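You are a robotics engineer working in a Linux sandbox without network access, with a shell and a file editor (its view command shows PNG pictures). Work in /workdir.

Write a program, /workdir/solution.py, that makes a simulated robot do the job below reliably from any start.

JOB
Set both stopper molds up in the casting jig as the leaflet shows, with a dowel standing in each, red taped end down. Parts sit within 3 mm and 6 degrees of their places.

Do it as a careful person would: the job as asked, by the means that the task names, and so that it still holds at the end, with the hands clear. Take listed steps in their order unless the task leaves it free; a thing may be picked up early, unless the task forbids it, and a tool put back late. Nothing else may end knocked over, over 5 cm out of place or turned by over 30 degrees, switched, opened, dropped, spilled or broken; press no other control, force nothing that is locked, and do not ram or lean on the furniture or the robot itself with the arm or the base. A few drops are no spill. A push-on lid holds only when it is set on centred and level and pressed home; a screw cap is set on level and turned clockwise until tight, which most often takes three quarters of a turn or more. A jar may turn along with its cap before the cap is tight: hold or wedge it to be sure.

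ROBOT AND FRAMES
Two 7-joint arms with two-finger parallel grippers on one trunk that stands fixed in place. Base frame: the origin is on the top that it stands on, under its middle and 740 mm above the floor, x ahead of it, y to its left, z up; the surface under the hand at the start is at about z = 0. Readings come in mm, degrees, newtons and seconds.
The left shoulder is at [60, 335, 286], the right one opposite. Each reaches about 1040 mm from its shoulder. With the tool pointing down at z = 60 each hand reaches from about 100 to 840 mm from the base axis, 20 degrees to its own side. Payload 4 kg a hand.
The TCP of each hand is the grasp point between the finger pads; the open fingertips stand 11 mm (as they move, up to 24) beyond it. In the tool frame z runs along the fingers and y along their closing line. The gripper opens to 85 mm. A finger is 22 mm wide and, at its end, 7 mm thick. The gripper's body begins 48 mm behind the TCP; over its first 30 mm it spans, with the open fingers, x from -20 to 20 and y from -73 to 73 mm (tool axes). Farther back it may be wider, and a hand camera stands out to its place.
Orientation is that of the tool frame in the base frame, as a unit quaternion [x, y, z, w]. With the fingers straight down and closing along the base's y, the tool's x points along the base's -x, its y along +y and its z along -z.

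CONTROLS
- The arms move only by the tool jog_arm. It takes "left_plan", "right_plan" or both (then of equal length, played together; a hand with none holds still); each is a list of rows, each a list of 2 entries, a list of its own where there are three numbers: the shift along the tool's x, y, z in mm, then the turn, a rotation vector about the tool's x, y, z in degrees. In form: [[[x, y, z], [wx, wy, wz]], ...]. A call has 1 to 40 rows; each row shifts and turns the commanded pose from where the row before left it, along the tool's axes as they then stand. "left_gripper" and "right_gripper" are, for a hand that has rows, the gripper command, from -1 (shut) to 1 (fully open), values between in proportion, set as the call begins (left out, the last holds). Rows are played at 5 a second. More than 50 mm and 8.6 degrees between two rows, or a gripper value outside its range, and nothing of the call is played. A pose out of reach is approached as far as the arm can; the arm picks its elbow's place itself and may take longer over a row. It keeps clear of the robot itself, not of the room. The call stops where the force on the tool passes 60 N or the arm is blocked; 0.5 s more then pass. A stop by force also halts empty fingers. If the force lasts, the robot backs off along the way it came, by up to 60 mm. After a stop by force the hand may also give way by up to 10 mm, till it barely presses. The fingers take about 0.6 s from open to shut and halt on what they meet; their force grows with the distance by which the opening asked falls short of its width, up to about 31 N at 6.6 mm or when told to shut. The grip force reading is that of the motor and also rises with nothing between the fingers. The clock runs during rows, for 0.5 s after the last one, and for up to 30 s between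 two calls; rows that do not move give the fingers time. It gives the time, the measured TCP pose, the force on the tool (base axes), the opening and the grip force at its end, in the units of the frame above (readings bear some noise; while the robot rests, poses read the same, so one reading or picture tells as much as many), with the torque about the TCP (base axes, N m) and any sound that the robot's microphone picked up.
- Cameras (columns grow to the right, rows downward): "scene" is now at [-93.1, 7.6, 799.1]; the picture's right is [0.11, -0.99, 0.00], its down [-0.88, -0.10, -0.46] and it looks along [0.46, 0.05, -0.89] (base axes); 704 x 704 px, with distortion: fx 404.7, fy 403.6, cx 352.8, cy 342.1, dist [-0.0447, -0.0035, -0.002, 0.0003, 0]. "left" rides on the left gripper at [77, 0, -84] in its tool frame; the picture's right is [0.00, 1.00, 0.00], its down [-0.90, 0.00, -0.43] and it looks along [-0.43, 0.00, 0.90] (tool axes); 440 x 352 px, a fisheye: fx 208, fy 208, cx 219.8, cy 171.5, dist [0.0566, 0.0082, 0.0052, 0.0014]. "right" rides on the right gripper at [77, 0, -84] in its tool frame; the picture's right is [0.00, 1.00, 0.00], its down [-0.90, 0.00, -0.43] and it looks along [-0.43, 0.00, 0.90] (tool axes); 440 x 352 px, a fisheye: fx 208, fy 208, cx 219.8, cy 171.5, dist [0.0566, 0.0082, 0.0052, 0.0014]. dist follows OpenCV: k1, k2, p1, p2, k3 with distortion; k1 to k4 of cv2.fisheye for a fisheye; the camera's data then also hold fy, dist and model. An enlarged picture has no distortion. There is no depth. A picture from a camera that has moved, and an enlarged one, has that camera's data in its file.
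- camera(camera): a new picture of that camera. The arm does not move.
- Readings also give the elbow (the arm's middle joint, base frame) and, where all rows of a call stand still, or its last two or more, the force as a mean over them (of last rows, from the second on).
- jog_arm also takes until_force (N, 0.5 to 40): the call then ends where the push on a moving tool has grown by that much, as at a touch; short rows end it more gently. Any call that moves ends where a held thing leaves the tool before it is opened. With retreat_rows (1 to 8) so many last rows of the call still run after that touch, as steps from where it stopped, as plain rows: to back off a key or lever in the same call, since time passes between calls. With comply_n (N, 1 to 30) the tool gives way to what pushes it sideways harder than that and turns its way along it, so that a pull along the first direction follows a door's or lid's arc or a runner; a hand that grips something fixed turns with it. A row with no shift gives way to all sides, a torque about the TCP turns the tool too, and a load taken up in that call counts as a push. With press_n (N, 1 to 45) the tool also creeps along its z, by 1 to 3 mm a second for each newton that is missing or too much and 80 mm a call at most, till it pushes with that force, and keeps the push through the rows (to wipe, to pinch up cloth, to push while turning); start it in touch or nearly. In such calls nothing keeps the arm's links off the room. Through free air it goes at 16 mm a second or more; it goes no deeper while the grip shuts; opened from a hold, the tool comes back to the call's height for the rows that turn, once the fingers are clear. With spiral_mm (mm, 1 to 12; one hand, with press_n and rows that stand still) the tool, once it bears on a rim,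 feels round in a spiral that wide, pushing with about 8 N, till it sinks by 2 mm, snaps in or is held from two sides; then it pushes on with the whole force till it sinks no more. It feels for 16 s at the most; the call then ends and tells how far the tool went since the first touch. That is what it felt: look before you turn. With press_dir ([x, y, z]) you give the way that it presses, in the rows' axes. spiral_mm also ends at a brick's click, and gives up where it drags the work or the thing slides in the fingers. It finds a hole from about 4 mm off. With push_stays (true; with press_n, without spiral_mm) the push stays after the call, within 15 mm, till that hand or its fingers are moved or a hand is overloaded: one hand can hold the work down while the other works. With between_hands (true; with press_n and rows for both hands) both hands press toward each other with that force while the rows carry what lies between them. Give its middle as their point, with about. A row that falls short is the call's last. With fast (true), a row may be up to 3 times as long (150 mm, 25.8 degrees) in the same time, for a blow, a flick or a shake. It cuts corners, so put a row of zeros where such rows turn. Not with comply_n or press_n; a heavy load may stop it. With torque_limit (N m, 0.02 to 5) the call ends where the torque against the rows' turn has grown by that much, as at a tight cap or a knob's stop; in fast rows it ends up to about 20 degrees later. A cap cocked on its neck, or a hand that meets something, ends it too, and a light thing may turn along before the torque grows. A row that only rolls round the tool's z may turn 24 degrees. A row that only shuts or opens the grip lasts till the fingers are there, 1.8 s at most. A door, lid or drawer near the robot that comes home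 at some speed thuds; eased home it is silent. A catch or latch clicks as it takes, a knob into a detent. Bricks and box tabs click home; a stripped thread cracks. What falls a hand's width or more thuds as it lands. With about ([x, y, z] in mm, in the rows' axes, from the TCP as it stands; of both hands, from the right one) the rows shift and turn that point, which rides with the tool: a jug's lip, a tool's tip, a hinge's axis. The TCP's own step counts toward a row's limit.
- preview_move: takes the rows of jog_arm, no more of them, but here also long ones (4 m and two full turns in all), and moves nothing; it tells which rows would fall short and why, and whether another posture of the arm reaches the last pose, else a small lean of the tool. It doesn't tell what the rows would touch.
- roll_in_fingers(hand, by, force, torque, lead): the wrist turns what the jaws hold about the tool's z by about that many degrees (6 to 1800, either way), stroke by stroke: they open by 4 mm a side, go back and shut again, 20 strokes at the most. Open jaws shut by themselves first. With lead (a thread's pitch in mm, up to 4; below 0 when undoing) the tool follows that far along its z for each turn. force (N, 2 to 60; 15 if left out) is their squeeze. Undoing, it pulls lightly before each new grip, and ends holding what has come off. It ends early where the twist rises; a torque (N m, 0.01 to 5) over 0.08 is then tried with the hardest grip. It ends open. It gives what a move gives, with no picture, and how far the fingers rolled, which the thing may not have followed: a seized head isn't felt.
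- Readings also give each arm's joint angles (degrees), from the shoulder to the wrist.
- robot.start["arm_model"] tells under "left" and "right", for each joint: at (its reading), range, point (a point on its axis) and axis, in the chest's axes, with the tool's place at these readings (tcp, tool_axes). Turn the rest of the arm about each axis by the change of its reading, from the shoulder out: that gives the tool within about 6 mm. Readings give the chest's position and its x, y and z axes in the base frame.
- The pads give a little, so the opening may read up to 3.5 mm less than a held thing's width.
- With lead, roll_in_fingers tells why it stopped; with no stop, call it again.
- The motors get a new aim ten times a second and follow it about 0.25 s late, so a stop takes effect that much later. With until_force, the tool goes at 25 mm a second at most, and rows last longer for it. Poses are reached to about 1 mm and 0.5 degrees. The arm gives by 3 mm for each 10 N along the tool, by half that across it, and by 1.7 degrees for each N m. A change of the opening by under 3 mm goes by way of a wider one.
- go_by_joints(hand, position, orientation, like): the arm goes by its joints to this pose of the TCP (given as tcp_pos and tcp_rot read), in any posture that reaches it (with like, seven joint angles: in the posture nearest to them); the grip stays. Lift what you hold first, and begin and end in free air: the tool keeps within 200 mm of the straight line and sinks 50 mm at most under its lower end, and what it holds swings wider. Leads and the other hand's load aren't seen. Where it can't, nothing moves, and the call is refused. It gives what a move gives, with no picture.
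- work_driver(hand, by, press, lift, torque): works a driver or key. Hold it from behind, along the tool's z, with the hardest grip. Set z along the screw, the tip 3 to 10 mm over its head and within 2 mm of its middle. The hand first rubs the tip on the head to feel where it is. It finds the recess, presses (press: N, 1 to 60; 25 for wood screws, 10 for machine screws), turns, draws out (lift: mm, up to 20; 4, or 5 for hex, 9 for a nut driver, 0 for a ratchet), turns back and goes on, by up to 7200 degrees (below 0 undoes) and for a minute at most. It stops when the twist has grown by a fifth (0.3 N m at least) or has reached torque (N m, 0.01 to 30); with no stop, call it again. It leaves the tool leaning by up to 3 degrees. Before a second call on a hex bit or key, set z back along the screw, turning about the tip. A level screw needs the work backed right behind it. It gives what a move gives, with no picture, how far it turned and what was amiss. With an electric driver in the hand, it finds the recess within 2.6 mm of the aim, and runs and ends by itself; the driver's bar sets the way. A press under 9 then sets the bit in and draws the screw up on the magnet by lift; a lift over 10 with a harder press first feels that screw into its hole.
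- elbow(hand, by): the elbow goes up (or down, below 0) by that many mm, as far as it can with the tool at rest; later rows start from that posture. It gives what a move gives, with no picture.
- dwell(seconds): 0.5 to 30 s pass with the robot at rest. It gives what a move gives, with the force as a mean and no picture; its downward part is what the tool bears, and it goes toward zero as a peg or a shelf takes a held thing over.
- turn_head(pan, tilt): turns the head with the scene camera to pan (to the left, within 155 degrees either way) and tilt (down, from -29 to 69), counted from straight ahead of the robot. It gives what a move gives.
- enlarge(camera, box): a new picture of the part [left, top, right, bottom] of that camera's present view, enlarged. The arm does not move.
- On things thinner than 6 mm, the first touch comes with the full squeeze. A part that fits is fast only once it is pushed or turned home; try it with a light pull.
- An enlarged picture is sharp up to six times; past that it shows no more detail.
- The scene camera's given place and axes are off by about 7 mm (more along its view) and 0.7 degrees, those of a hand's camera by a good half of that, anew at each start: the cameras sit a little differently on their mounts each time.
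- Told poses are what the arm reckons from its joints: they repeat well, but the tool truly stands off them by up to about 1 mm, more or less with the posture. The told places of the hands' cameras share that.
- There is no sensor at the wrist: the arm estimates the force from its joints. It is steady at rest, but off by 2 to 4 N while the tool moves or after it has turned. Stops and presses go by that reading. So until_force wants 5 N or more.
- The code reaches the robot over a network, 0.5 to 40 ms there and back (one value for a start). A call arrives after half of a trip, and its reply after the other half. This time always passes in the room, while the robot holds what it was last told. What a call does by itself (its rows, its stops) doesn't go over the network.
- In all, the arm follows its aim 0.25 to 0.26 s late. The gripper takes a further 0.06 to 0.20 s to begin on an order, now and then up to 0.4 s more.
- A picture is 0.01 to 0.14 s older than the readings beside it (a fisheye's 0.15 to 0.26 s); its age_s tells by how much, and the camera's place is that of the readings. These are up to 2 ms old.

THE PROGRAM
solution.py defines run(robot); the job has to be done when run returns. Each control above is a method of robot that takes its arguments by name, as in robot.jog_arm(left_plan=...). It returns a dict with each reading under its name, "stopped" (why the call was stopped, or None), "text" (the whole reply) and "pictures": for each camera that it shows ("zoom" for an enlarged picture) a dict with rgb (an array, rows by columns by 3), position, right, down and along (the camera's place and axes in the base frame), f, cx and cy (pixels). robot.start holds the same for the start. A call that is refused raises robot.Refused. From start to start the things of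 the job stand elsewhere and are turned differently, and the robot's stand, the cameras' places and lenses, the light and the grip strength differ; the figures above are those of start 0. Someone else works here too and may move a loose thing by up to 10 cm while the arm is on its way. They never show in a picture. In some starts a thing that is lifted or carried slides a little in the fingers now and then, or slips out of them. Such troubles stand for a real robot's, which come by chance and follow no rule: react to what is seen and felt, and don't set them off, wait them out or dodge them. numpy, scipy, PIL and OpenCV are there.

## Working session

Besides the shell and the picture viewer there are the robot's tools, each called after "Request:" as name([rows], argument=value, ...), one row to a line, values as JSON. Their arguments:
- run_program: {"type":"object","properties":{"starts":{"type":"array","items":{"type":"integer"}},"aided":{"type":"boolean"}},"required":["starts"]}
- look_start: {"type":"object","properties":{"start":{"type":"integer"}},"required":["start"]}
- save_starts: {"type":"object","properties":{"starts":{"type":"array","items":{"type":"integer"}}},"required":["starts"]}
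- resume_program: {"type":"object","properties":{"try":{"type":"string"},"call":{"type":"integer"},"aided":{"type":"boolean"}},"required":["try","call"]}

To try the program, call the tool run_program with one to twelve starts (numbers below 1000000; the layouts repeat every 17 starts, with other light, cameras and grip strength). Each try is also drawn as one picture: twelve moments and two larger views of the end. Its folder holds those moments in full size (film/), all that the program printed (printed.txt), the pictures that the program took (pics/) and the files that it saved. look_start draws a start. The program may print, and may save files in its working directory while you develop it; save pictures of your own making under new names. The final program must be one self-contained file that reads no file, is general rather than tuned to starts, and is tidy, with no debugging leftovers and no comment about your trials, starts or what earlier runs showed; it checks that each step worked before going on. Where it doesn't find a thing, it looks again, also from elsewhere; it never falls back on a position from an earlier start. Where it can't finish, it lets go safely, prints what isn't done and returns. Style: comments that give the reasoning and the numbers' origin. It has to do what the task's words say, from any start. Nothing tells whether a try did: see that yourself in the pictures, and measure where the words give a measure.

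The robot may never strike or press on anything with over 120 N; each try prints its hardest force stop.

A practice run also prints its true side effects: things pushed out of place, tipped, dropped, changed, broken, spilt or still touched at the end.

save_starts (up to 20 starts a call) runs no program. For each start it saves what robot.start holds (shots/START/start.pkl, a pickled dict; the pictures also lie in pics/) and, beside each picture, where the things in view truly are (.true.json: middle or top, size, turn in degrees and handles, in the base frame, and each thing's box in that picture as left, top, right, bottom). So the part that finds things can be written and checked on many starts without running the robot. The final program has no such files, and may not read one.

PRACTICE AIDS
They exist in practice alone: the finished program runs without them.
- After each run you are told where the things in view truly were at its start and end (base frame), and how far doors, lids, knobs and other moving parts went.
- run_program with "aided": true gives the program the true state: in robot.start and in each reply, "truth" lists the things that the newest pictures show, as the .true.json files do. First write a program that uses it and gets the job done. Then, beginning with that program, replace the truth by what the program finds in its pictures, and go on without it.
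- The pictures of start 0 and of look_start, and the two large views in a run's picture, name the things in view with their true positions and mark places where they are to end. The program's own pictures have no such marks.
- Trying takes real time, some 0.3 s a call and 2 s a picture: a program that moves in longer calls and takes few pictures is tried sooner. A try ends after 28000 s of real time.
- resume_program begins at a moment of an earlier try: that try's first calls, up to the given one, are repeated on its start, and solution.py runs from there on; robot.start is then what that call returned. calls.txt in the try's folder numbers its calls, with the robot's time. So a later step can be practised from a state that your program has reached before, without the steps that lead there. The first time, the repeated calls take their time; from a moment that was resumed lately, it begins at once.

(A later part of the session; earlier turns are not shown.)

View /tmp/m0.png

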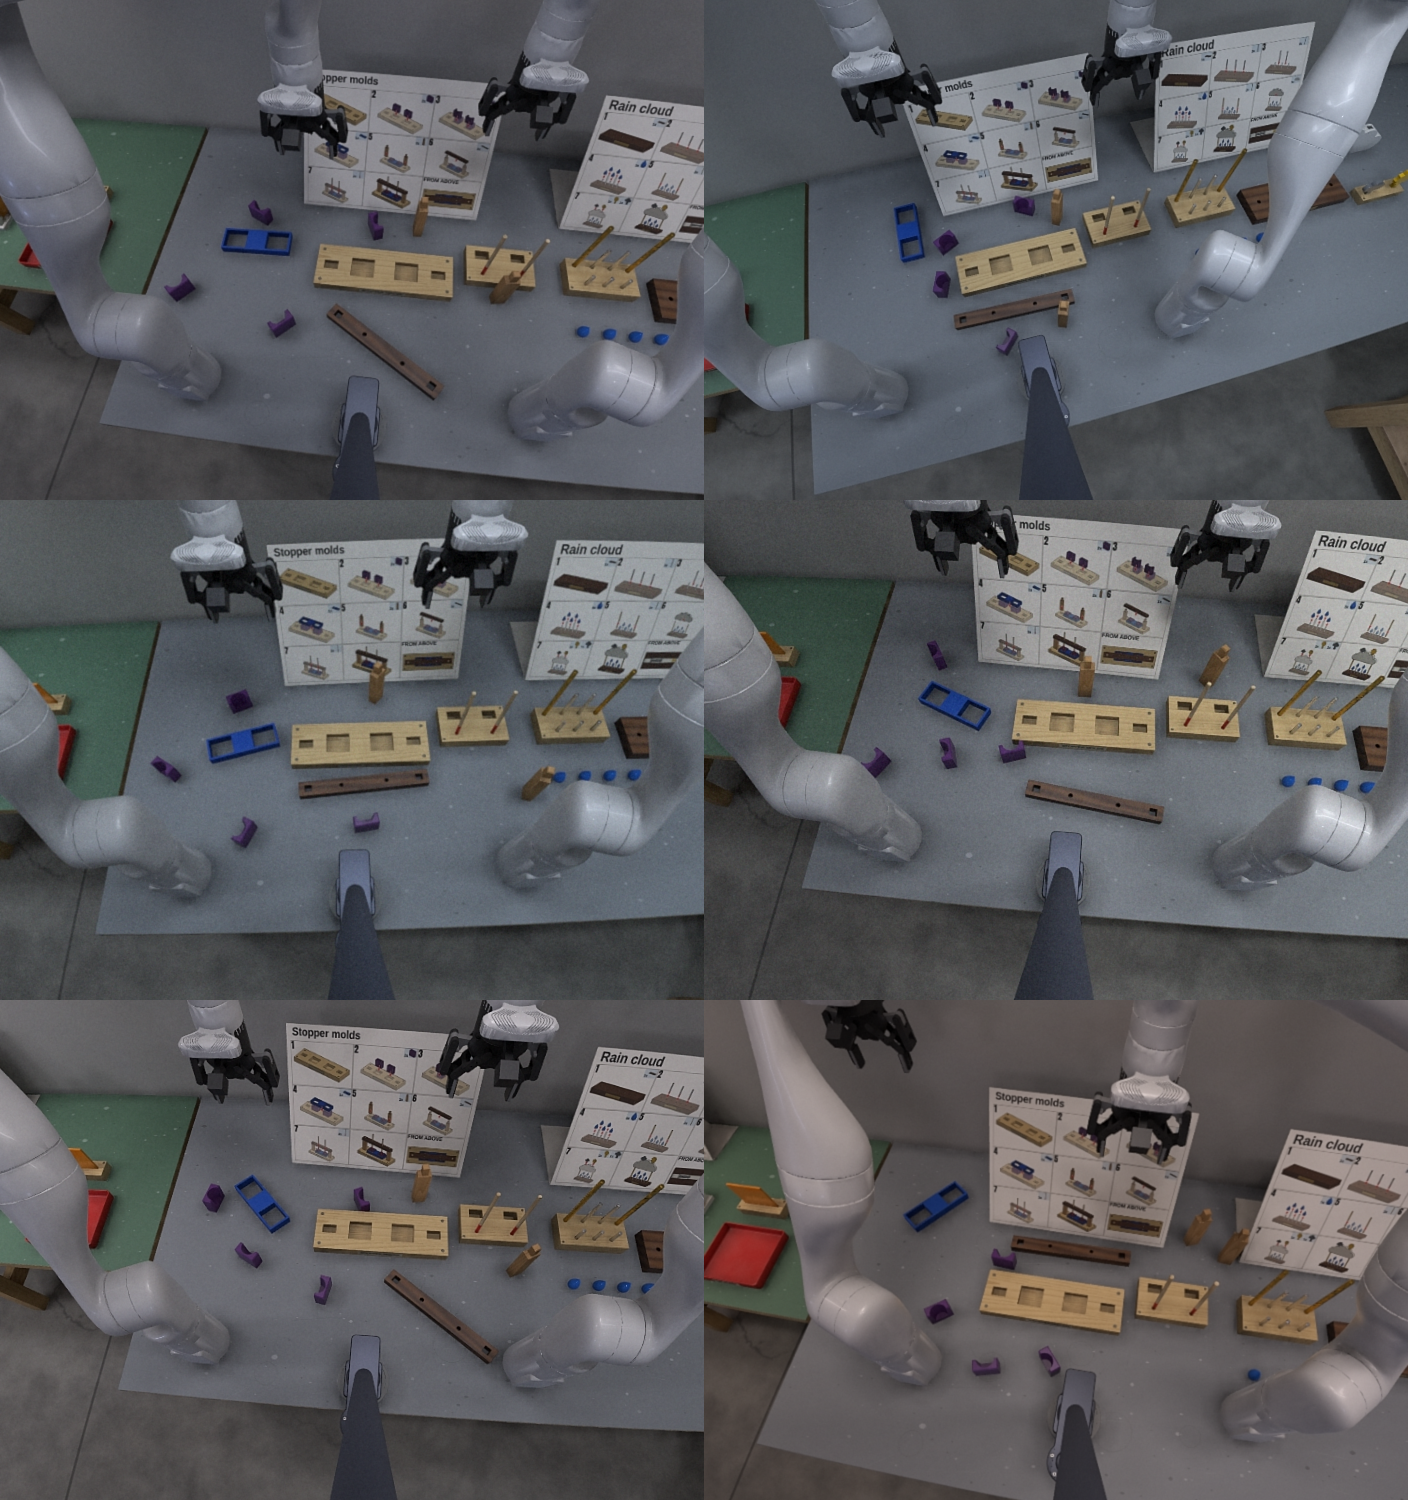

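View /tmp/m1.png

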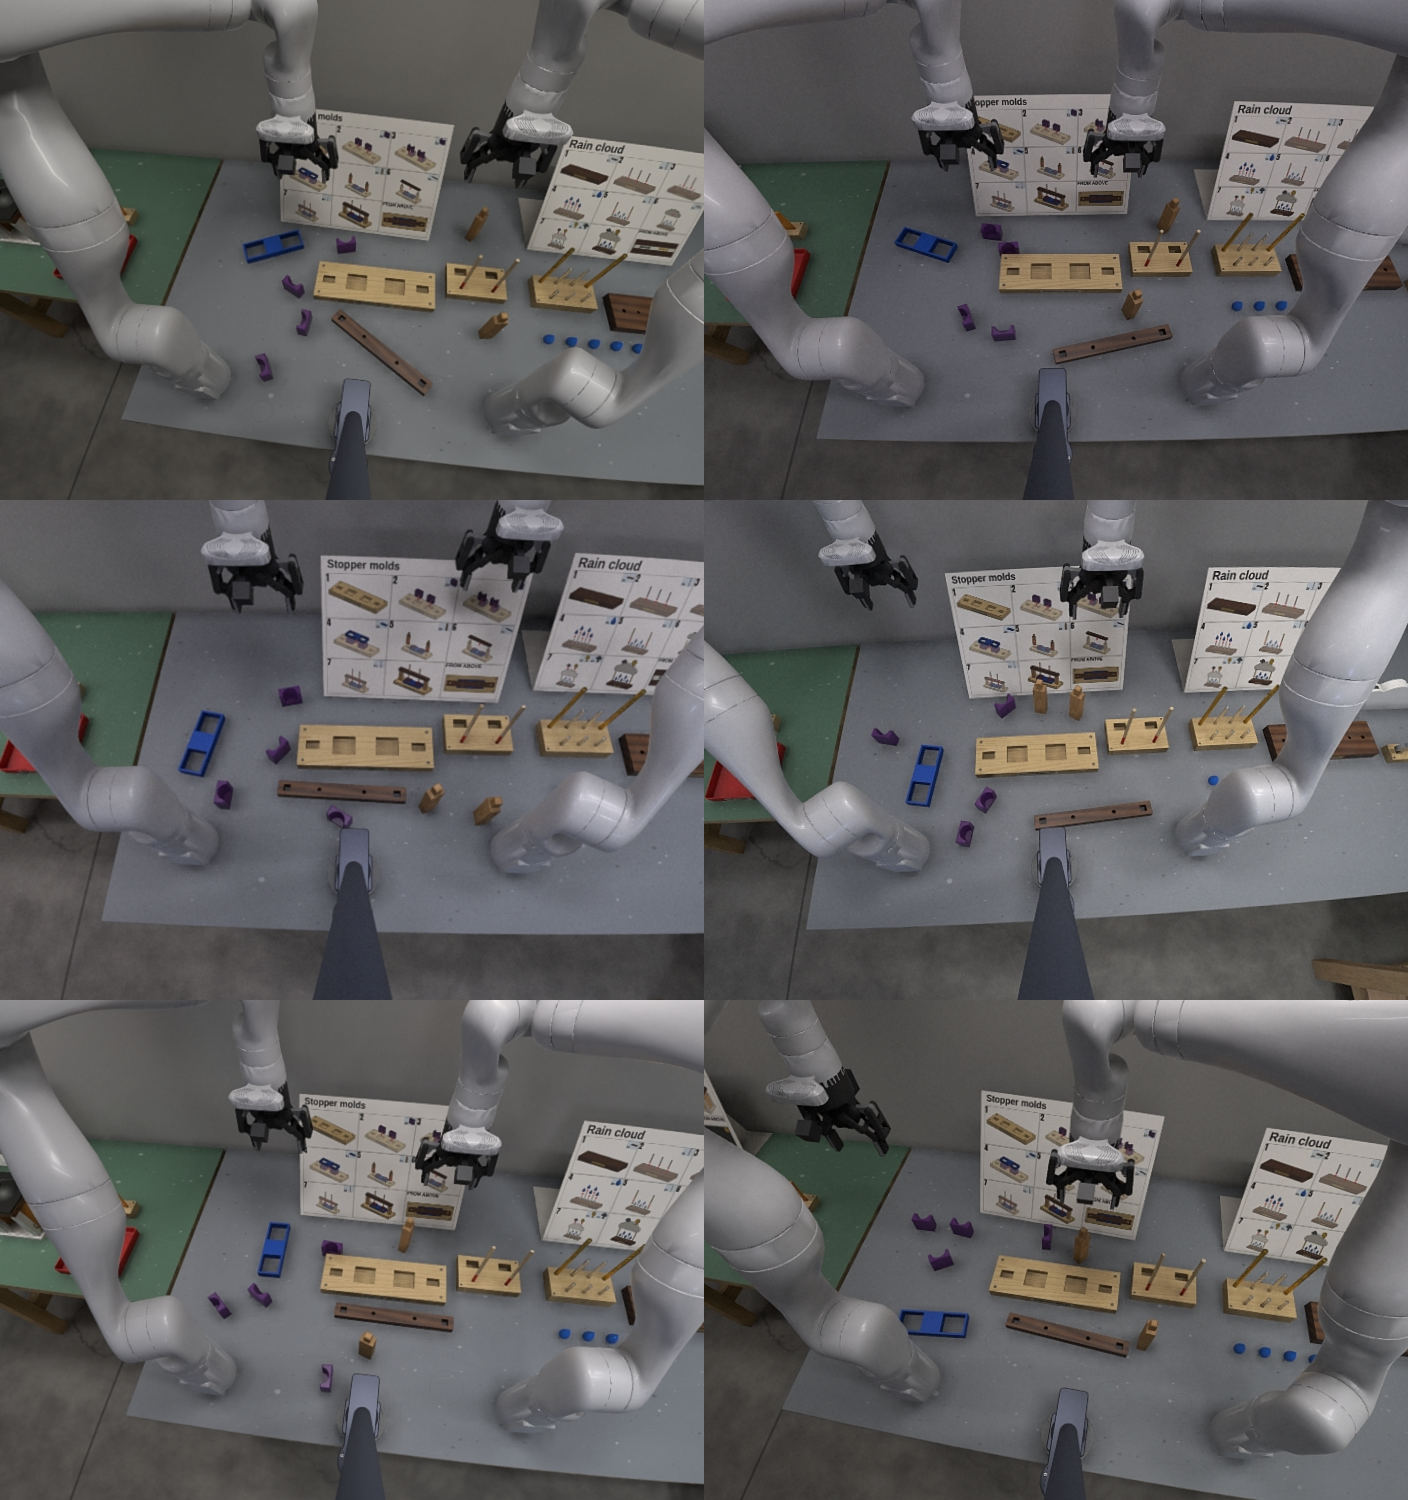

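View /tmp/m2.png

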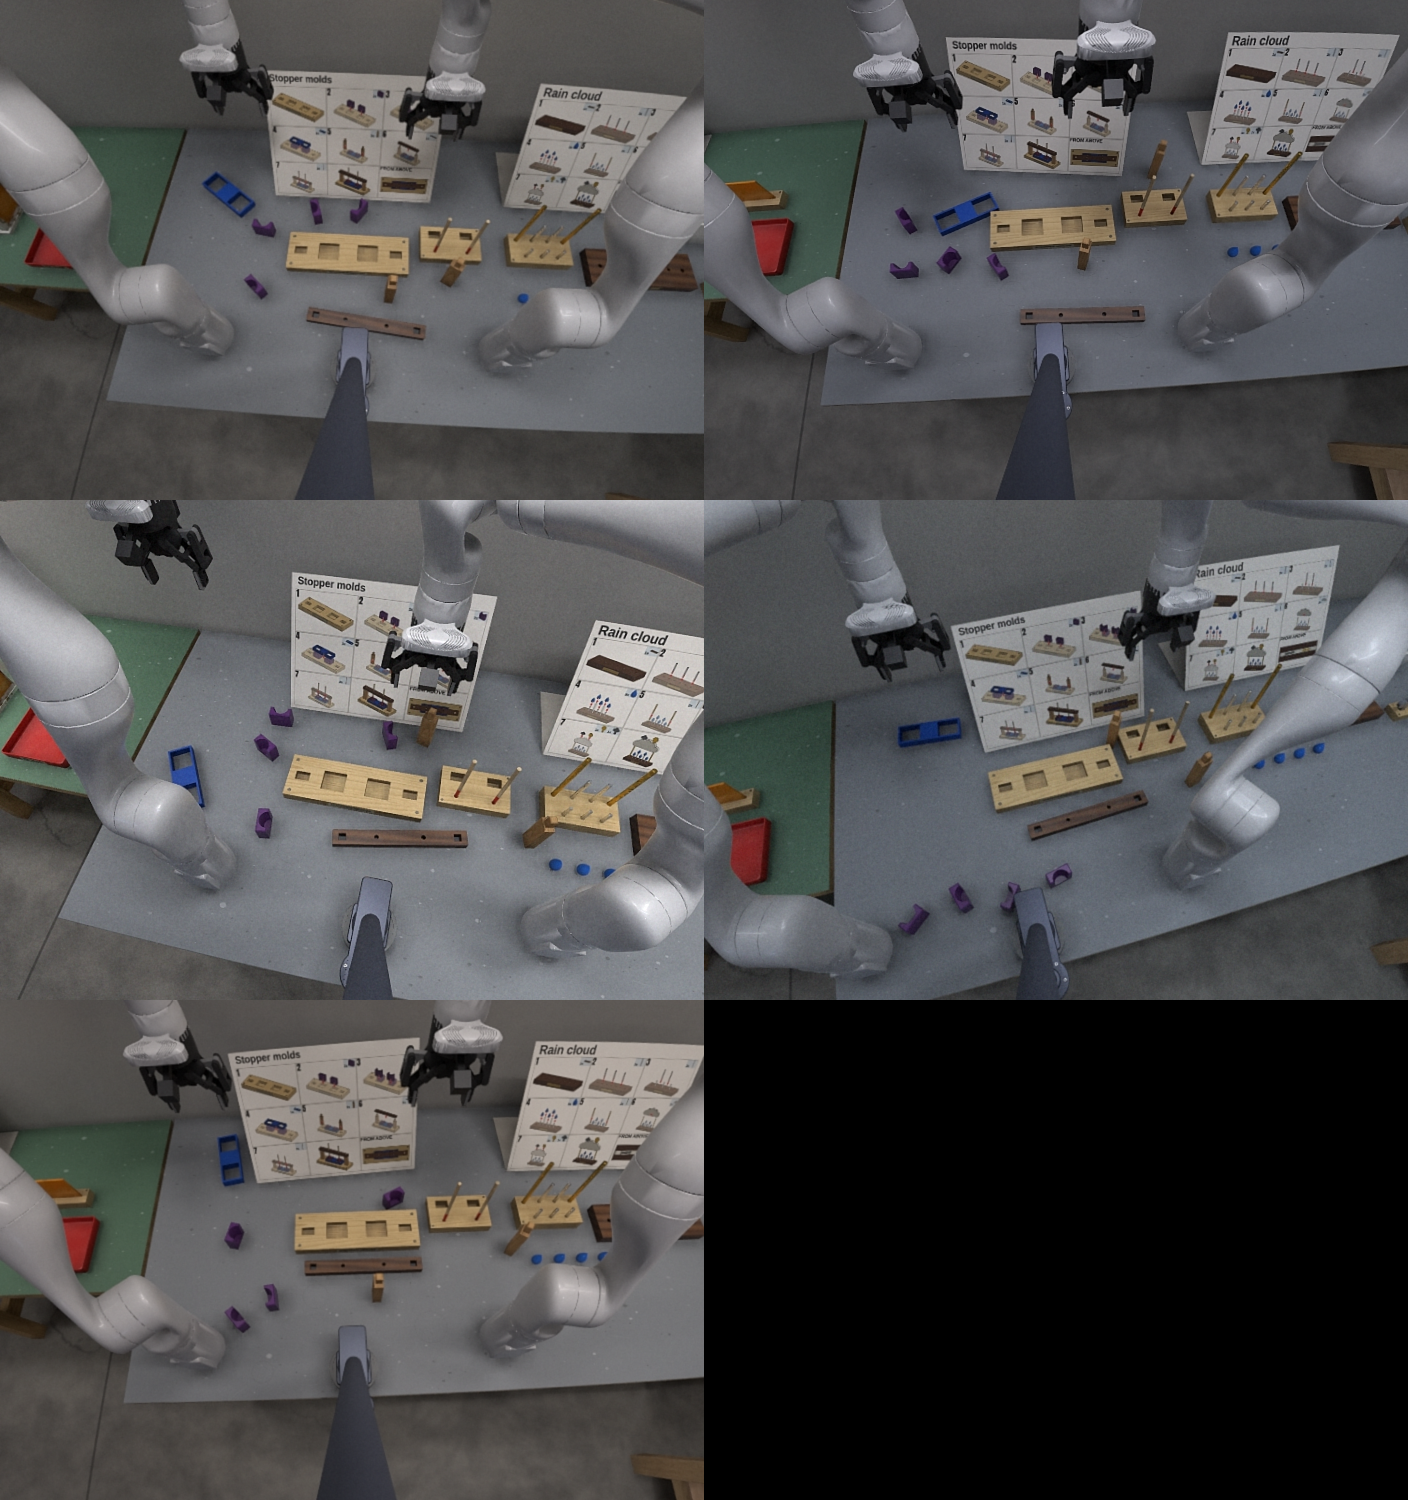

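```bash
cd /workdir; cat > solution.py <<'E'
def run(robot):
    for b in ([265,95,475,255],[270,115,340,170],[335,115,405,170],[400,115,470,170],[275,155,345,210],[335,155,405,210],[400,155,470,210],[278,195,348,250],[335,195,405,250],[395,195,465,250],[285,265,435,375],[430,235,530,315],[200,235,290,335],[355,215,400,270],[345,360,390,400]):
        r=robot.enlarge(camera='scene',box=b)
    print(r['text']); print({k:v for k,v in r['pictures']['zoom'].items() if k!='rgb'}, r['pictures']['zoom']['rgb'].shape)
E
```

```text
(no output)
```

Request:
run_program(starts=[2], aided=true)

```text
start 2: the program ran to its end; ended at 0 s after 15 calls; force stops 0; side effects: none; picture: runs/002_start2/film.png
truly, at the start (base frame, mm): mold half middle [135.0, 218.0, 23.0], turned -25.0 degrees; mold half middle [149.0, -26.0, 23.0], turned -81.0 degrees; mold half middle [453.0, 256.0, 23.0], turned 113.0 degrees; mold half middle [282.0, 401.0, 23.0], turned 56.0 degrees; mold collar middle [349.0, 241.0, 10.0], turned 105.0 degrees; upright middle [466.0, -62.0, 62.0], turned 141.0 degrees; taped dowel middle [350.0, -235.0, 89.0], turned -90.0 degrees; upright middle [209.0, -373.0, 62.0], turned -18.0 degrees; taped dowel middle [350.0, -315.0, 89.0], turned -90.0 degrees; bridge bar middle [240.0, -25.0, 10.0], turned -85.0 degrees; leaflet middle [608.0, -53.0, 133.0], turned -89.0 degrees; brass post middle [392.0, -440.0, 93.0], turned -90.0 degrees; long stem middle [392.0, -480.0, 55.0], turned -90.0 degrees; short stem middle [348.0, -460.0, 35.0], turned -90.0 degrees; long stem middle [392.0, -520.0, 55.0], turned -90.0 degrees; short stem middle [348.0, -500.0, 35.0], turned -90.0 degrees
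truly, at the end (base frame, mm): mold half middle [135.0, 218.0, 23.0], turned -25.0 degrees; mold half middle [149.0, -26.0, 23.0], turned -81.0 degrees; mold half middle [453.0, 256.0, 23.0], turned 113.0 degrees; mold half middle [282.0, 401.0, 23.0], turned 56.0 degrees; mold collar middle [349.0, 241.0, 10.0], turned 105.0 degrees; upright middle [466.0, -62.0, 62.0], turned 141.0 degrees; taped dowel middle [350.0, -235.0, 89.0], turned -90.0 degrees; upright middle [209.0, -373.0, 62.0], turned -18.0 degrees; taped dowel middle [350.0, -315.0, 89.0], turned -90.0 degrees; bridge bar middle [240.0, -25.0, 10.0], turned -85.0 degrees; leaflet middle [608.0, -53.0, 133.0], turned -89.0 degrees; brass post middle [392.0, -440.0, 93.0], turned -90.0 degrees; long stem middle [392.0, -480.0, 55.0], turned -90.0 degrees; short stem middle [348.0, -460.0, 35.0], turned -90.0 degrees; long stem middle [392.0, -520.0, 55.0], turned -90.0 degrees; short stem middle [348.0, -500.0, 35.0], turned -90.0 degrees
13.62 times; it has an f, cx and cy of its own
{'position': array([-97.7,  -2.2, 795. ]), 'right': array([-0.0352, -0.9994,  0.    ]), 'down': array([-0.915 ,  0.0322, -0.4023]), 'along': array([ 0.402 , -0.0142, -0.9155]), 'f': 5492.1, 'cx': 150.9, 'cy': -166.5, 'age_s': 0.043} (704, 704, 3)
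```

```bash
cd /workdir; ls runs/002_start2 runs/002_start2/pics; cat runs/002_start2/printed.txt | head -40; cat > mont.py <<'E'
import sys,cv2,numpy as np
def mont(files,out,cols=3,w=None,label=False):
    ims=[cv2.imread(f) if isinstance(f,str) else f for f in files]
    if w: ims=[cv2.resize(i,(w,int(i.shape[0]*w/i.shape[1])),interpolation=cv2.INTER_AREA if w<i.shape[1] else cv2.INTER_CUBIC) for i in ims]
    H=max(i.shape[0] for i in ims);W=max(i.shape[1] for i in ims)
    rows=(len(ims)+cols-1)//cols
    o=np.zeros((rows*H,cols*W,3),np.uint8)
    for k,i in enumerate(ims):
        o[k//cols*H:k//cols*H+i.shape[0],k%cols*W:k%cols*W+i.shape[1]]=i
        if label and isinstance(files[k],str): cv2.putText(o,files[k].split('/')[-1],(k%cols*W+3,k//cols*H+14),0,0.45,(0,255,255),1)
    cv2.imwrite(out,o)
if __name__=='__main__':
    mont(sys.argv[4:],sys.argv[1],int(sys.argv[2]),int(sys.argv[3]) or None,True)
E
f=(runs/002_start2/pics/*zoom.png); python mont.py /tmp/a.png 3 600 ${f[@]:1:9};  python mont.py /tmp/b.png 3 600 ${f[@]:10:5} ${f[0]}
```

```text
runs/002_start2:
calls.txt
film
film.png
pics
printed.txt
solution.py

runs/002_start2/pics:
000_left.json
000_left.png
000_right.json
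000_right.png
000_scene.json
000_scene.png
001_zoom.json
001_zoom.png
002_zoom.json
002_zoom.png
003_zoom.json
003_zoom.png
004_zoom.json
004_zoom.png
005_zoom.json
005_zoom.png
006_zoom.json
006_zoom.png
007_zoom.json
007_zoom.png
008_zoom.json
008_zoom.png
009_zoom.json
009_zoom.png
010_zoom.json
010_zoom.png
011_zoom.json
011_zoom.png
012_zoom.json
012_zoom.png
013_zoom.json
013_zoom.png
014_zoom.json
014_zoom.png
015_zoom.json
015_zoom.png
13.62 times; it has an f, cx and cy of its own
{'position': array([-97.7,  -2.2, 795. ]), 'right': array([-0.0352, -0.9994,  0.    ]), 'down': array([-0.915 ,  0.0322, -0.4023]), 'along': array([ 0.402 , -0.0142, -0.9155]), 'f': 5492.1, 'cx': 150.9, 'cy': -166.5, 'age_s': 0.043} (704, 704, 3)
```

View /tmp/a.png

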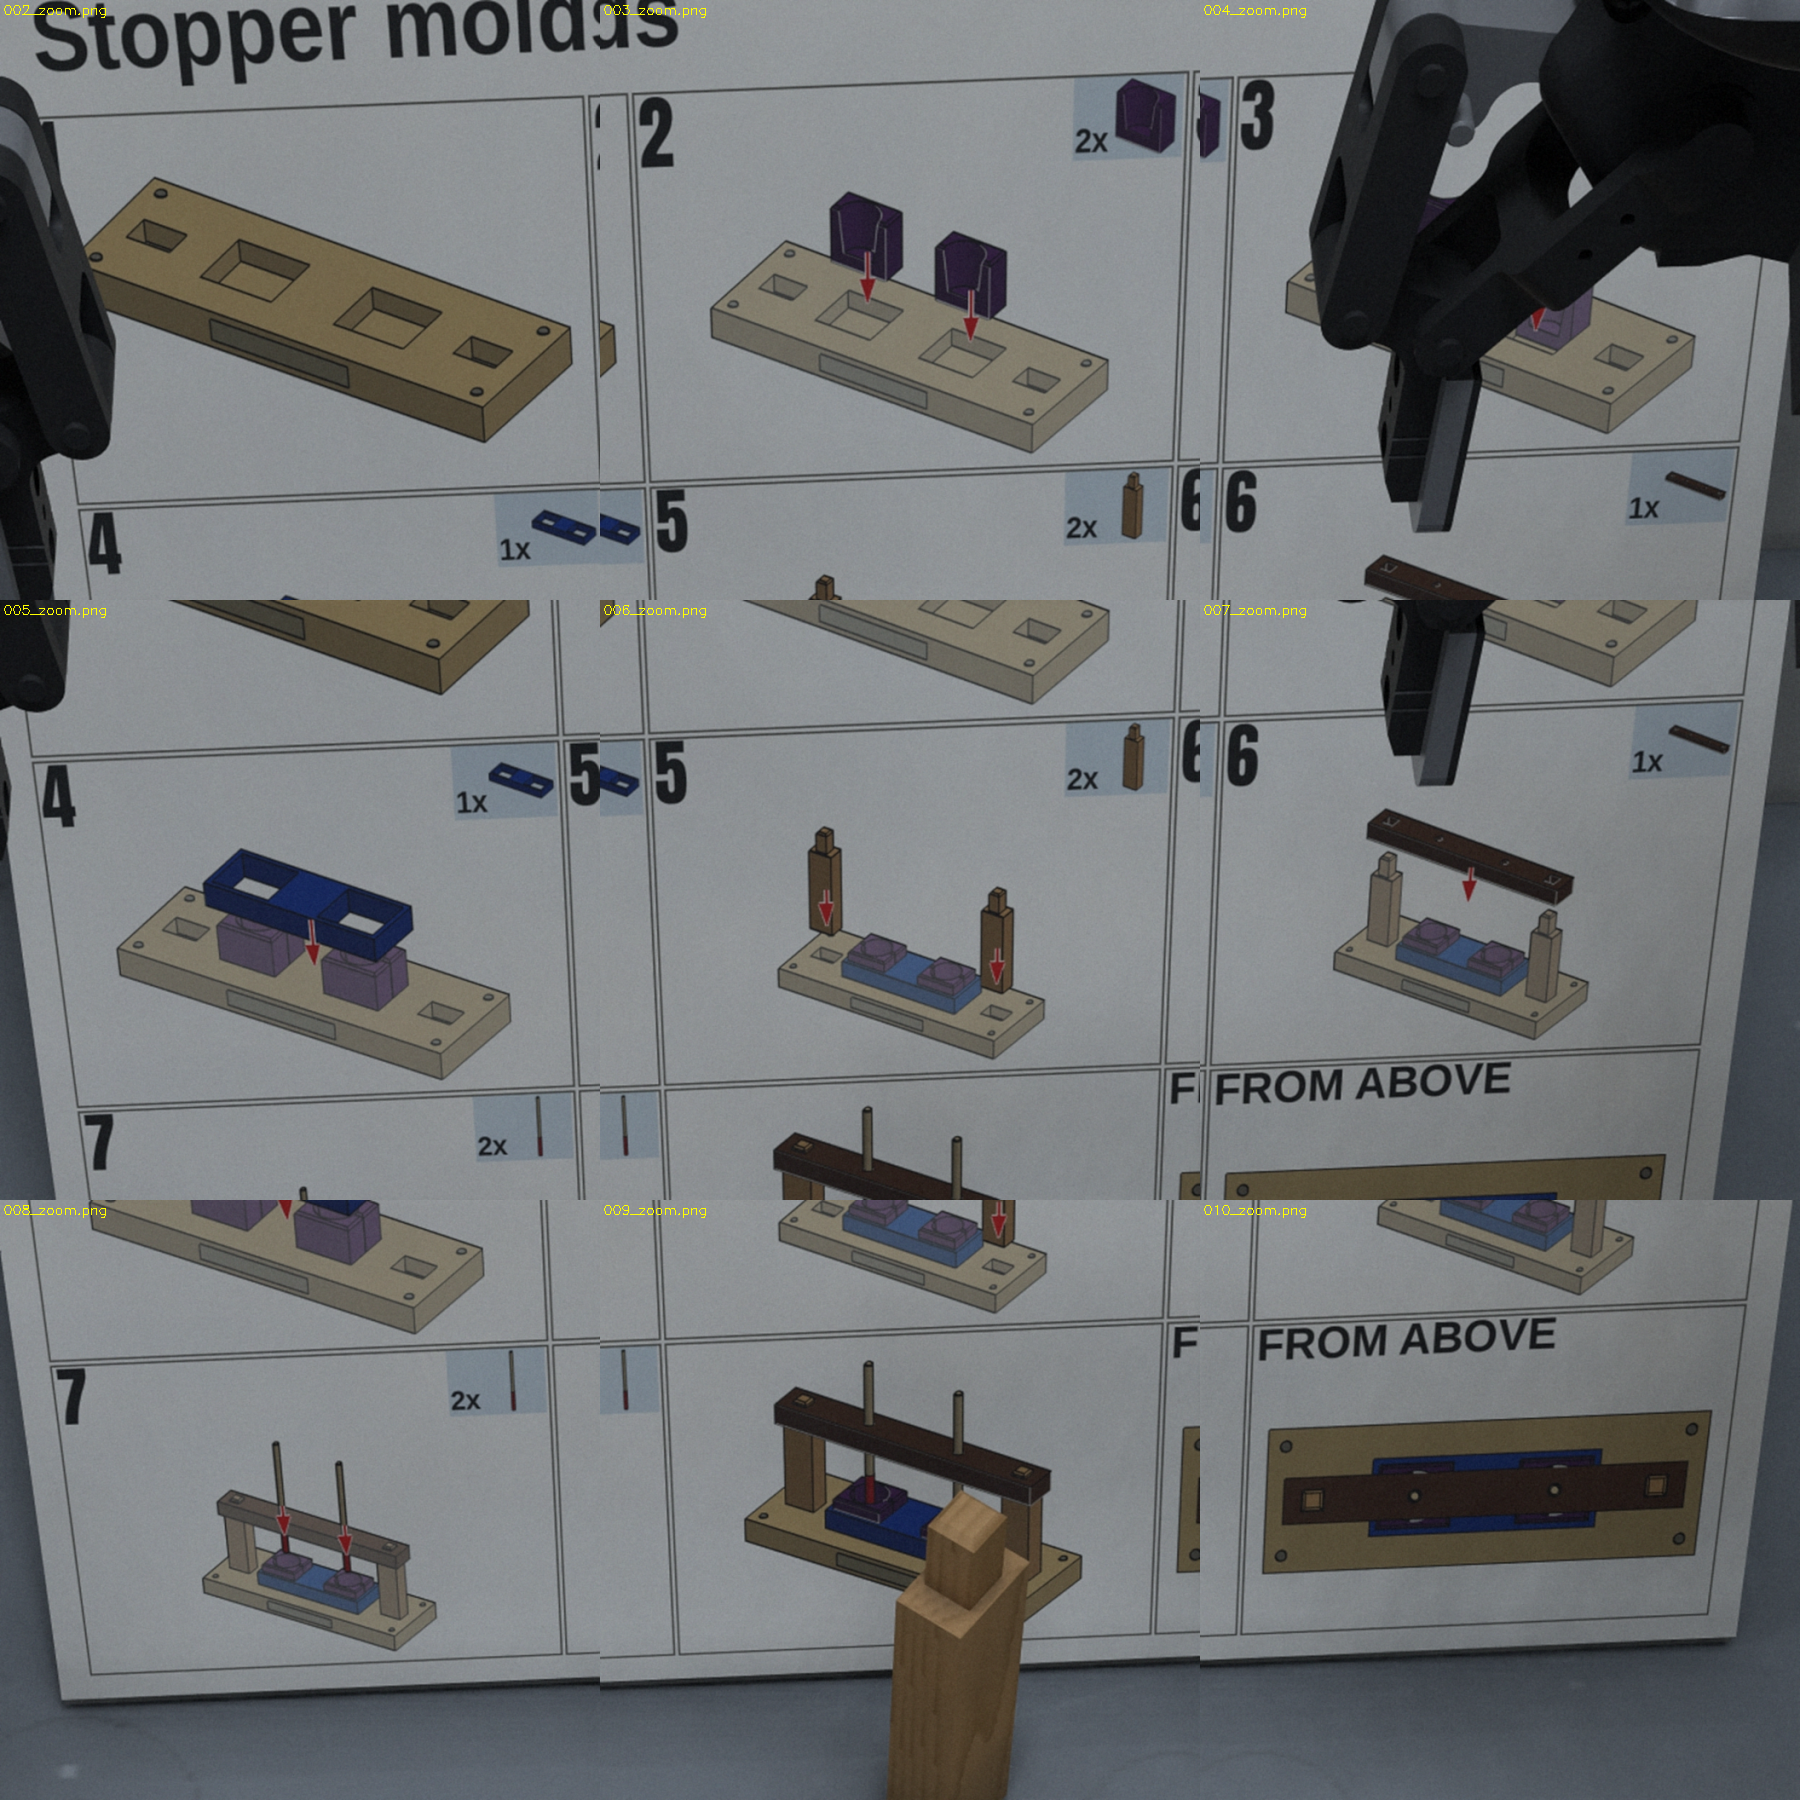

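View /tmp/b.png

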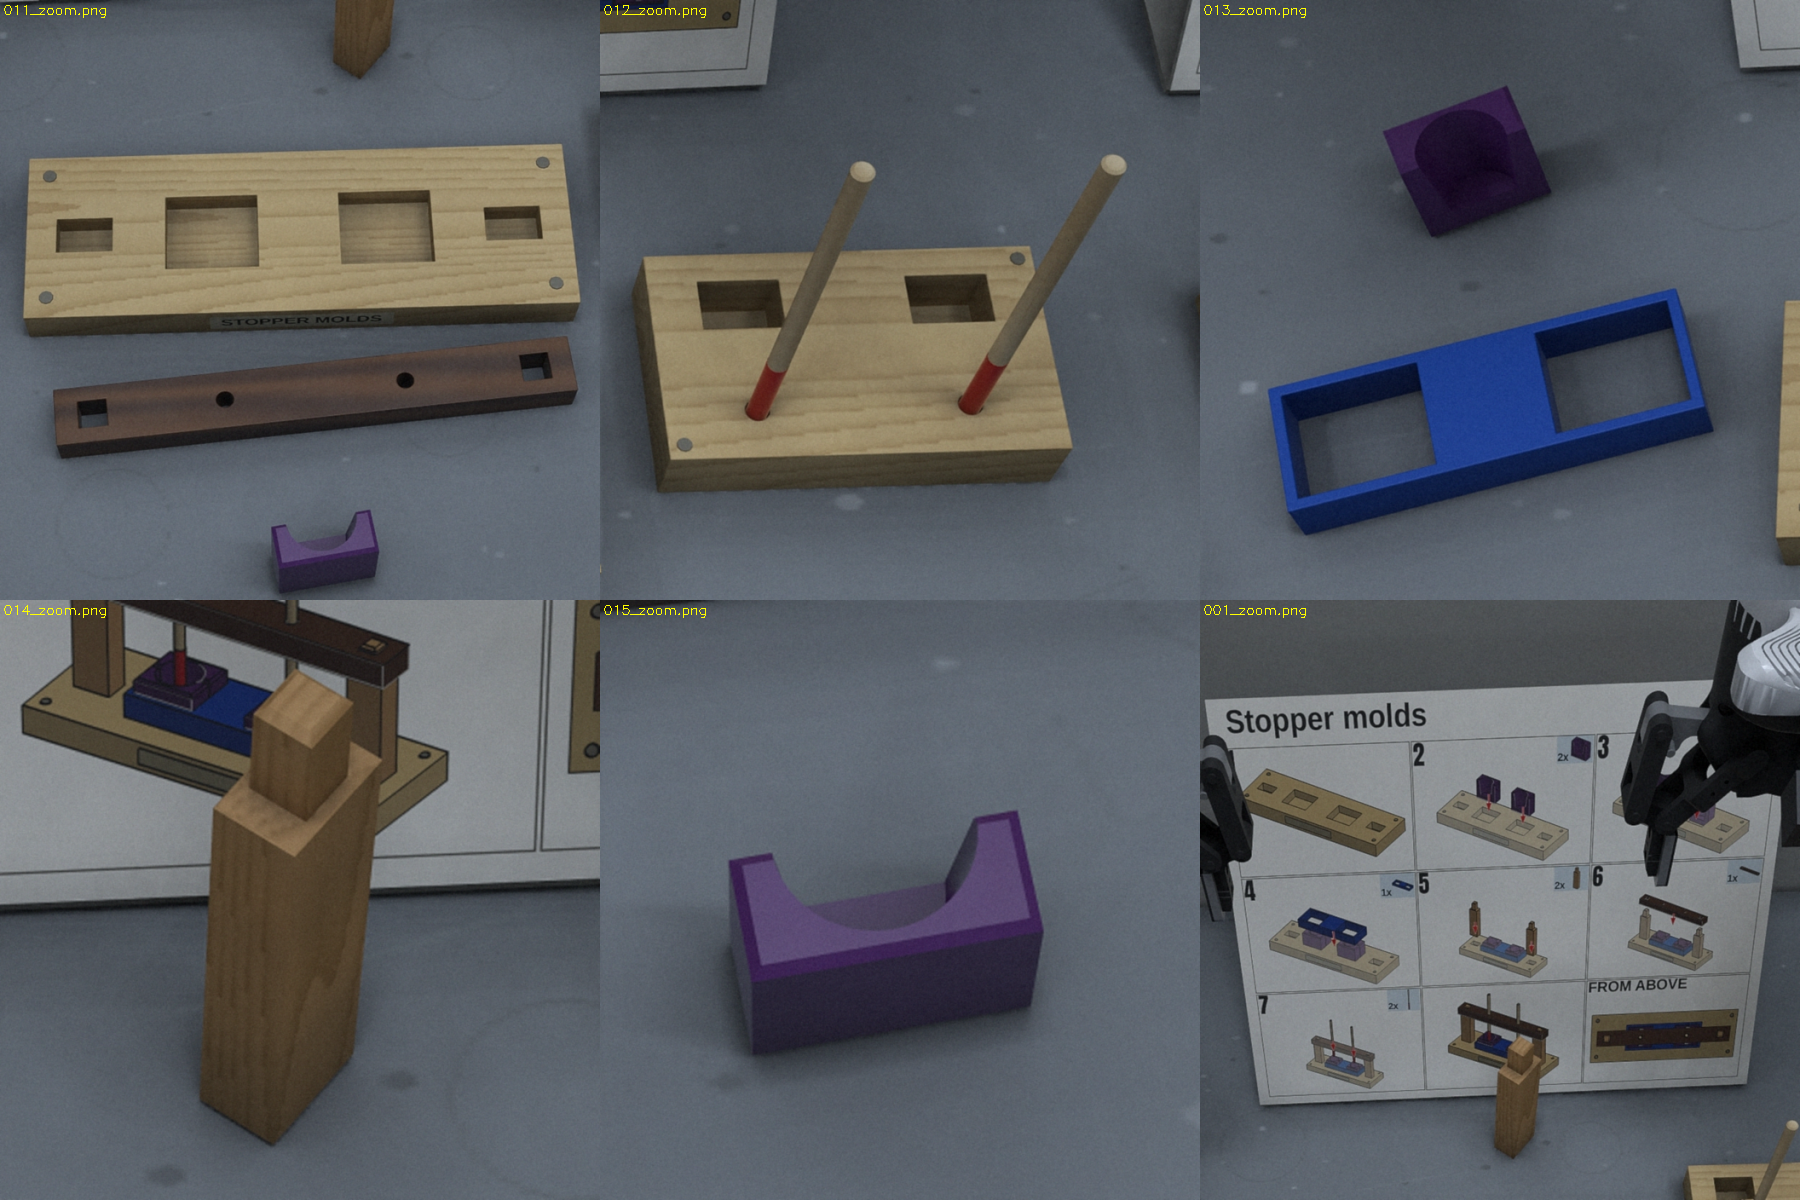

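View /workdir/runs/002_start2/film.png

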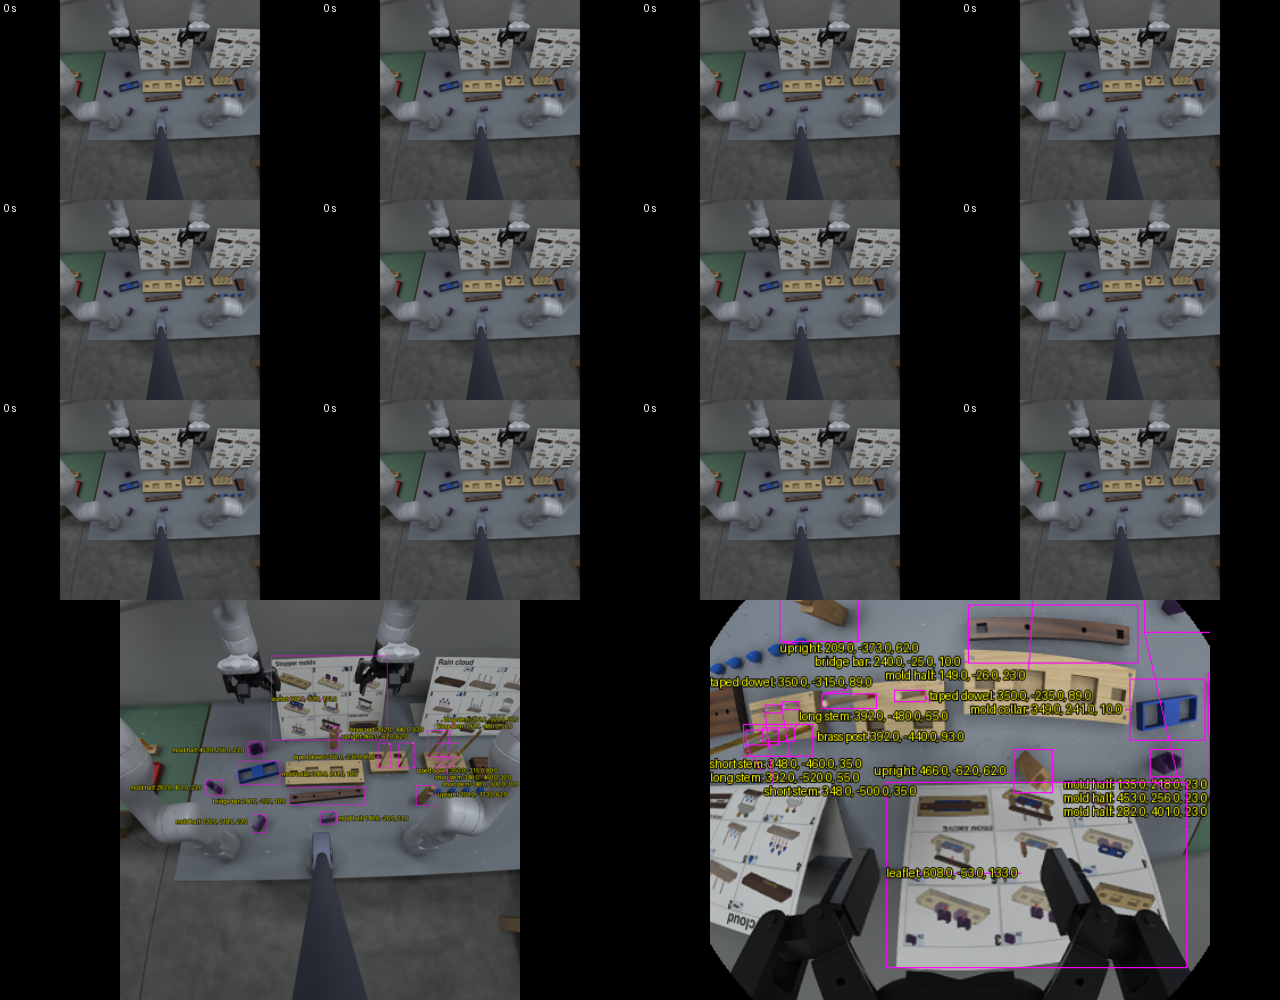

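```bash
cd /workdir; mkdir -p exp; cat > exp/base.py <<'E'
import numpy as np, time, os, pickle
from scipy.spatial.transform import Rotation as Rot
def pose(p,R):
    T=np.eye(4);T[:3,:3]=R;T[:3,3]=p;return T
def down(yaw,pitch=0,roll=0):
    return (Rot.from_euler('z',yaw,degrees=True)*Rot.from_quat([0,1,0,0])*Rot.from_euler('y',pitch,degrees=True)*Rot.from_euler('x',roll,degrees=True)).as_matrix()
def meas(r,h): return pose(r[h+'_tcp_pos'],Rot.from_quat(r[h+'_tcp_rot']).as_matrix())
def rows(A,B,mm=40,deg=8):
    rv=Rot.from_matrix(A[:3,:3].T@B[:3,:3]).as_rotvec()
    n=max(1,int(np.ceil(max(np.linalg.norm(B[:3,3]-A[:3,3])/mm,np.degrees(np.linalg.norm(rv))/deg))))
    out=[]
    for i in range(n):
        R=A[:3,:3]@Rot.from_rotvec(rv*i/n).as_matrix()
        out.append([(R.T@(B[:3,3]-A[:3,3])/n).tolist(),np.degrees(rv/n).tolist()])
    return out
class H:
    def __init__(s,robot,h):
        s.robot=robot;s.h=h;s.cmd=meas(robot.start,h);s.r=robot.start
    def go(s,p,R,g=None,mm=40,**kw):
        T=pose(p,R);a={s.h+'_plan':rows(s.cmd,T,mm)}
        if g is not None:a[s.h+'_gripper']=g
        t=time.time();r=s.robot.jog_arm(**a,**kw);s.cmd=T;s.r=r
        M=meas(r,s.h)
        print(s.h,'to',p,'err',np.round(M[:3,3]-T[:3,3],2),np.round(Rot.from_matrix(M[:3,:3]@T[:3,:3].T).as_rotvec(degrees=True),2),'q',r[s.h+'_joint angles'],'F',r[s.h+'_contact_force'],'gap',r[s.h+'_finger_gap'],r['stopped'],list(r['pictures']),'t',r['time_s'],round(time.time()-t,2))
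        return r
E
cat exp/base.py > solution.py; cat >> solution.py <<'E'
def run(robot):
    print(os.getcwd(),os.listdir('.'),dir(robot))
    L=H(robot,'left');R=H(robot,'right')
    r=R.go([350,-400,350],down(0))
    print(r['text']); print({k:v for k,v in r.items() if k not in('pictures','text')})
    L.go([400,0,250],down(0))
    L.go([400,0,250],down(0))
    r=L.go([370,0,180],down(0))
    t=time.time();r=robot.camera(camera='left');print(r['text'],time.time()-t, r.keys())
    for b in ([0,0,440,352],[110,20,330,196],[170,60,270,160],[200,100,300,140],[0,0,100,100]):
        t=time.time();r=robot.enlarge(camera='left',box=b);z=r['pictures']['zoom'];print(b,r['text'],time.time()-t,z['rgb'].shape,{k:v for k,v in z.items() if k!='rgb'})
    for yaw in (30,-30,-90,-170,60,90,170):
        r=robot.preview_move(left_plan=[[[0,0,0],[0,0,-yaw]]]);print(yaw,{k:v for k,v in r.items() if k!='truth'})
    L.go([350,0,180],down(60))
    L.go([350,0,180],down(120))
    L.go([300,0,180],down(180),g=0)
    r=robot.camera(camera='left')
    r=robot.camera(camera='scene')
    L.go([300,0.3,180],down(180),g=-1)
    L.go([300,0.6,180],down(180))
    L.go([300,0.6,180],down(180.2))
    r=robot.camera(camera='left')
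    r=robot.dwell(seconds=0.5);print(r['text'])
E
```

```text
(no output)
```

Request:
run_program(starts=[2], aided=true)

```text
start 2: the program ran to its end; ended at 18 s after 27 calls; force stops 0; side effects: none; picture: runs/003_start2/film.png
truly, at the start (base frame, mm): mold half middle [135.0, 218.0, 23.0], turned -25.0 degrees; mold half middle [149.0, -26.0, 23.0], turned -81.0 degrees; mold half middle [453.0, 256.0, 23.0], turned 113.0 degrees; mold half middle [282.0, 401.0, 23.0], turned 56.0 degrees; mold collar middle [349.0, 241.0, 10.0], turned 105.0 degrees; upright middle [466.0, -62.0, 62.0], turned 141.0 degrees; taped dowel middle [350.0, -235.0, 89.0], turned -90.0 degrees; upright middle [209.0, -373.0, 62.0], turned -18.0 degrees; taped dowel middle [350.0, -315.0, 89.0], turned -90.0 degrees; bridge bar middle [240.0, -25.0, 10.0], turned -85.0 degrees; leaflet middle [608.0, -53.0, 133.0], turned -89.0 degrees; brass post middle [392.0, -440.0, 93.0], turned -90.0 degrees; long stem middle [392.0, -480.0, 55.0], turned -90.0 degrees; short stem middle [348.0, -460.0, 35.0], turned -90.0 degrees; long stem middle [392.0, -520.0, 55.0], turned -90.0 degrees; short stem middle [348.0, -500.0, 35.0], turned -90.0 degrees
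truly, at the end (base frame, mm): mold half middle [135.0, 218.0, 23.0], turned -25.0 degrees; mold half middle [149.0, -26.0, 23.0], turned -81.0 degrees; mold half middle [453.0, 256.0, 23.0], turned 113.0 degrees; mold half middle [282.0, 401.0, 23.0], turned 56.0 degrees; mold collar middle [349.0, 241.0, 10.0], turned 105.0 degrees; upright middle [466.0, -62.0, 62.0], turned 141.0 degrees; taped dowel middle [350.0, -235.0, 89.0], turned -90.0 degrees; upright middle [209.0, -373.0, 62.0], turned -18.0 degrees; taped dowel middle [350.0, -315.0, 89.0], turned -90.0 degrees; bridge bar middle [240.0, -25.0, 10.0], turned -85.0 degrees; brass post middle [392.0, -440.0, 93.0], turned -90.0 degrees; brass post middle [392.0, -560.0, 93.0], turned -90.0 degrees; long stem middle [392.0, -480.0, 55.0], turned -90.0 degrees; leaflet middle [608.0, -53.0, 133.0], turned -89.0 degrees; short stem middle [348.0, -460.0, 35.0], turned -90.0 degrees; long stem middle [392.0, -520.0, 55.0], turned -90.0 degrees
 is in reach', 'every row is in reach': '', 'pictures': {}}
-170 {'stopped': None, 'text': 'left hand would fall short: row 1 (row 1: joint 6, 7 at its end (1 is at the shoulder); short by 1.0 mm and 64.0 degrees; another posture of the arm reaches the last pose)', 'left hand would fall short': 'row 1 (row 1: joint 6, 7 at its end (1 is at the shoulder); short by 1.0 mm and 64.0 degrees; another posture of the arm reaches the last pose)', 'pictures': {}}
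60 {'stopped': None, 'text': 'every row is in reach', 'every row is in reach': '', 'pictures': {}}
90 {'stopped': None, 'text': 'every row is in reach', 'every row is in reach': '', 'pictures': {}}
170 {'stopped': None, 'text': 'every row is in reach', 'every row is in reach': '', 'pictures': {}}
left to [350, 0, 180] err [-0.4 -0.5  0.2] [0.1  0.06 0.16] q [32.8, 27.4, -22.9, 98.2, 12.3, 57.0, 59.7] F [1.9, 0.9, -0.6] gap 85.1 None [] t 9.8 2.14
left to [350, 0, 180] err [ 0.1 -0.7  0.6] [-0.06 -0.1  -0.  ] q [42.5, 25.7, -8.5, 98.6, 4.4, 56.0, 7.4] F [2.9, 2.2, -1.3] gap 85.1 None [] t 11.9 2.03
left to [300, 0, 180] err [-0.2 -0.4  0.2] [-0.11  0.11  0.11] q [58.5, 21.6, 6.4, 105.0, -3.1, 53.5, -50.8] F [4.8, 2.6, -0.5] gap 42.6 None [] t 14.0 3.05
left to [300, 0.3, 180] err [-0.6 -0.6 -0.1] [-0.11  0.11  0.  ] q [58.5, 21.6, 6.3, 105.1, -3.1, 53.5, -50.8] F [4.6, 2.5, -0.9] gap 0.0 None [] t 15.6 1.56
left to [300, 0.6, 180] err [-0.6 -0.9  0. ] [-0.11  0.11  0.  ] q [58.5, 21.6, 6.3, 105.1, -3.1, 53.5, -50.8] F [4.5, 2.5, -1.0] gap 0.0 None [] t 16.3 0.77
left to [300, 0.6, 180] err [-0.6 -0.9  0. ] [-0.11  0.11 -0.2 ] q [58.5, 21.6, 6.3, 105.1, -3.1, 53.5, -50.8] F [4.4, 2.5, -1.0] gap 0.0 None [] t 17.0 0.82
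time_s: 18.0
left_tcp_pos: [299.4, -0.3, 180.0]
left_tcp_rot: [1.0, 0.0, -0.001, 0.001]
left_contact_force: [4.4, 2.5, -1.0]
left_mean force: [4.43, 2.53, -0.98]
left_ft_torque: [-0.63, 0.75, 0.02]
left_finger_gap: 0.0
left_grasp_force: 22.2
left_joint angles: [58.5, 21.6, 6.3, 105.1, -3.1, 53.5, -50.8]
left_elbow: [146.2, 200.0, 677.0]
right_tcp_pos: [350.6, -400.1, 350.1]
right_tcp_rot: [0.0, 1.0, 0.0, 0.0]
right_contact_force: [-0.8, 1.0, -0.1]
right_mean force: [-0.67, 1.01, -0.09]
right_ft_torque: [-0.08, -0.03, -0.01]
right_finger_gap: 85.1
right_grasp_force: 0.1
right_joint angles: [-92.7, 17.6, -98.6, 98.7, 17.5, 84.3, 172.0]
right_elbow: [42.0, -451.0, 689.0]
chest position: [0.2, -0.1, 285.7]
chest axes: [[1.0, 0.0, 0.0], [0.0, 1.0, 0.0], [0.0, 0.0, 1.0]]
head pan, tilt: [-2.0, 66.3]
```

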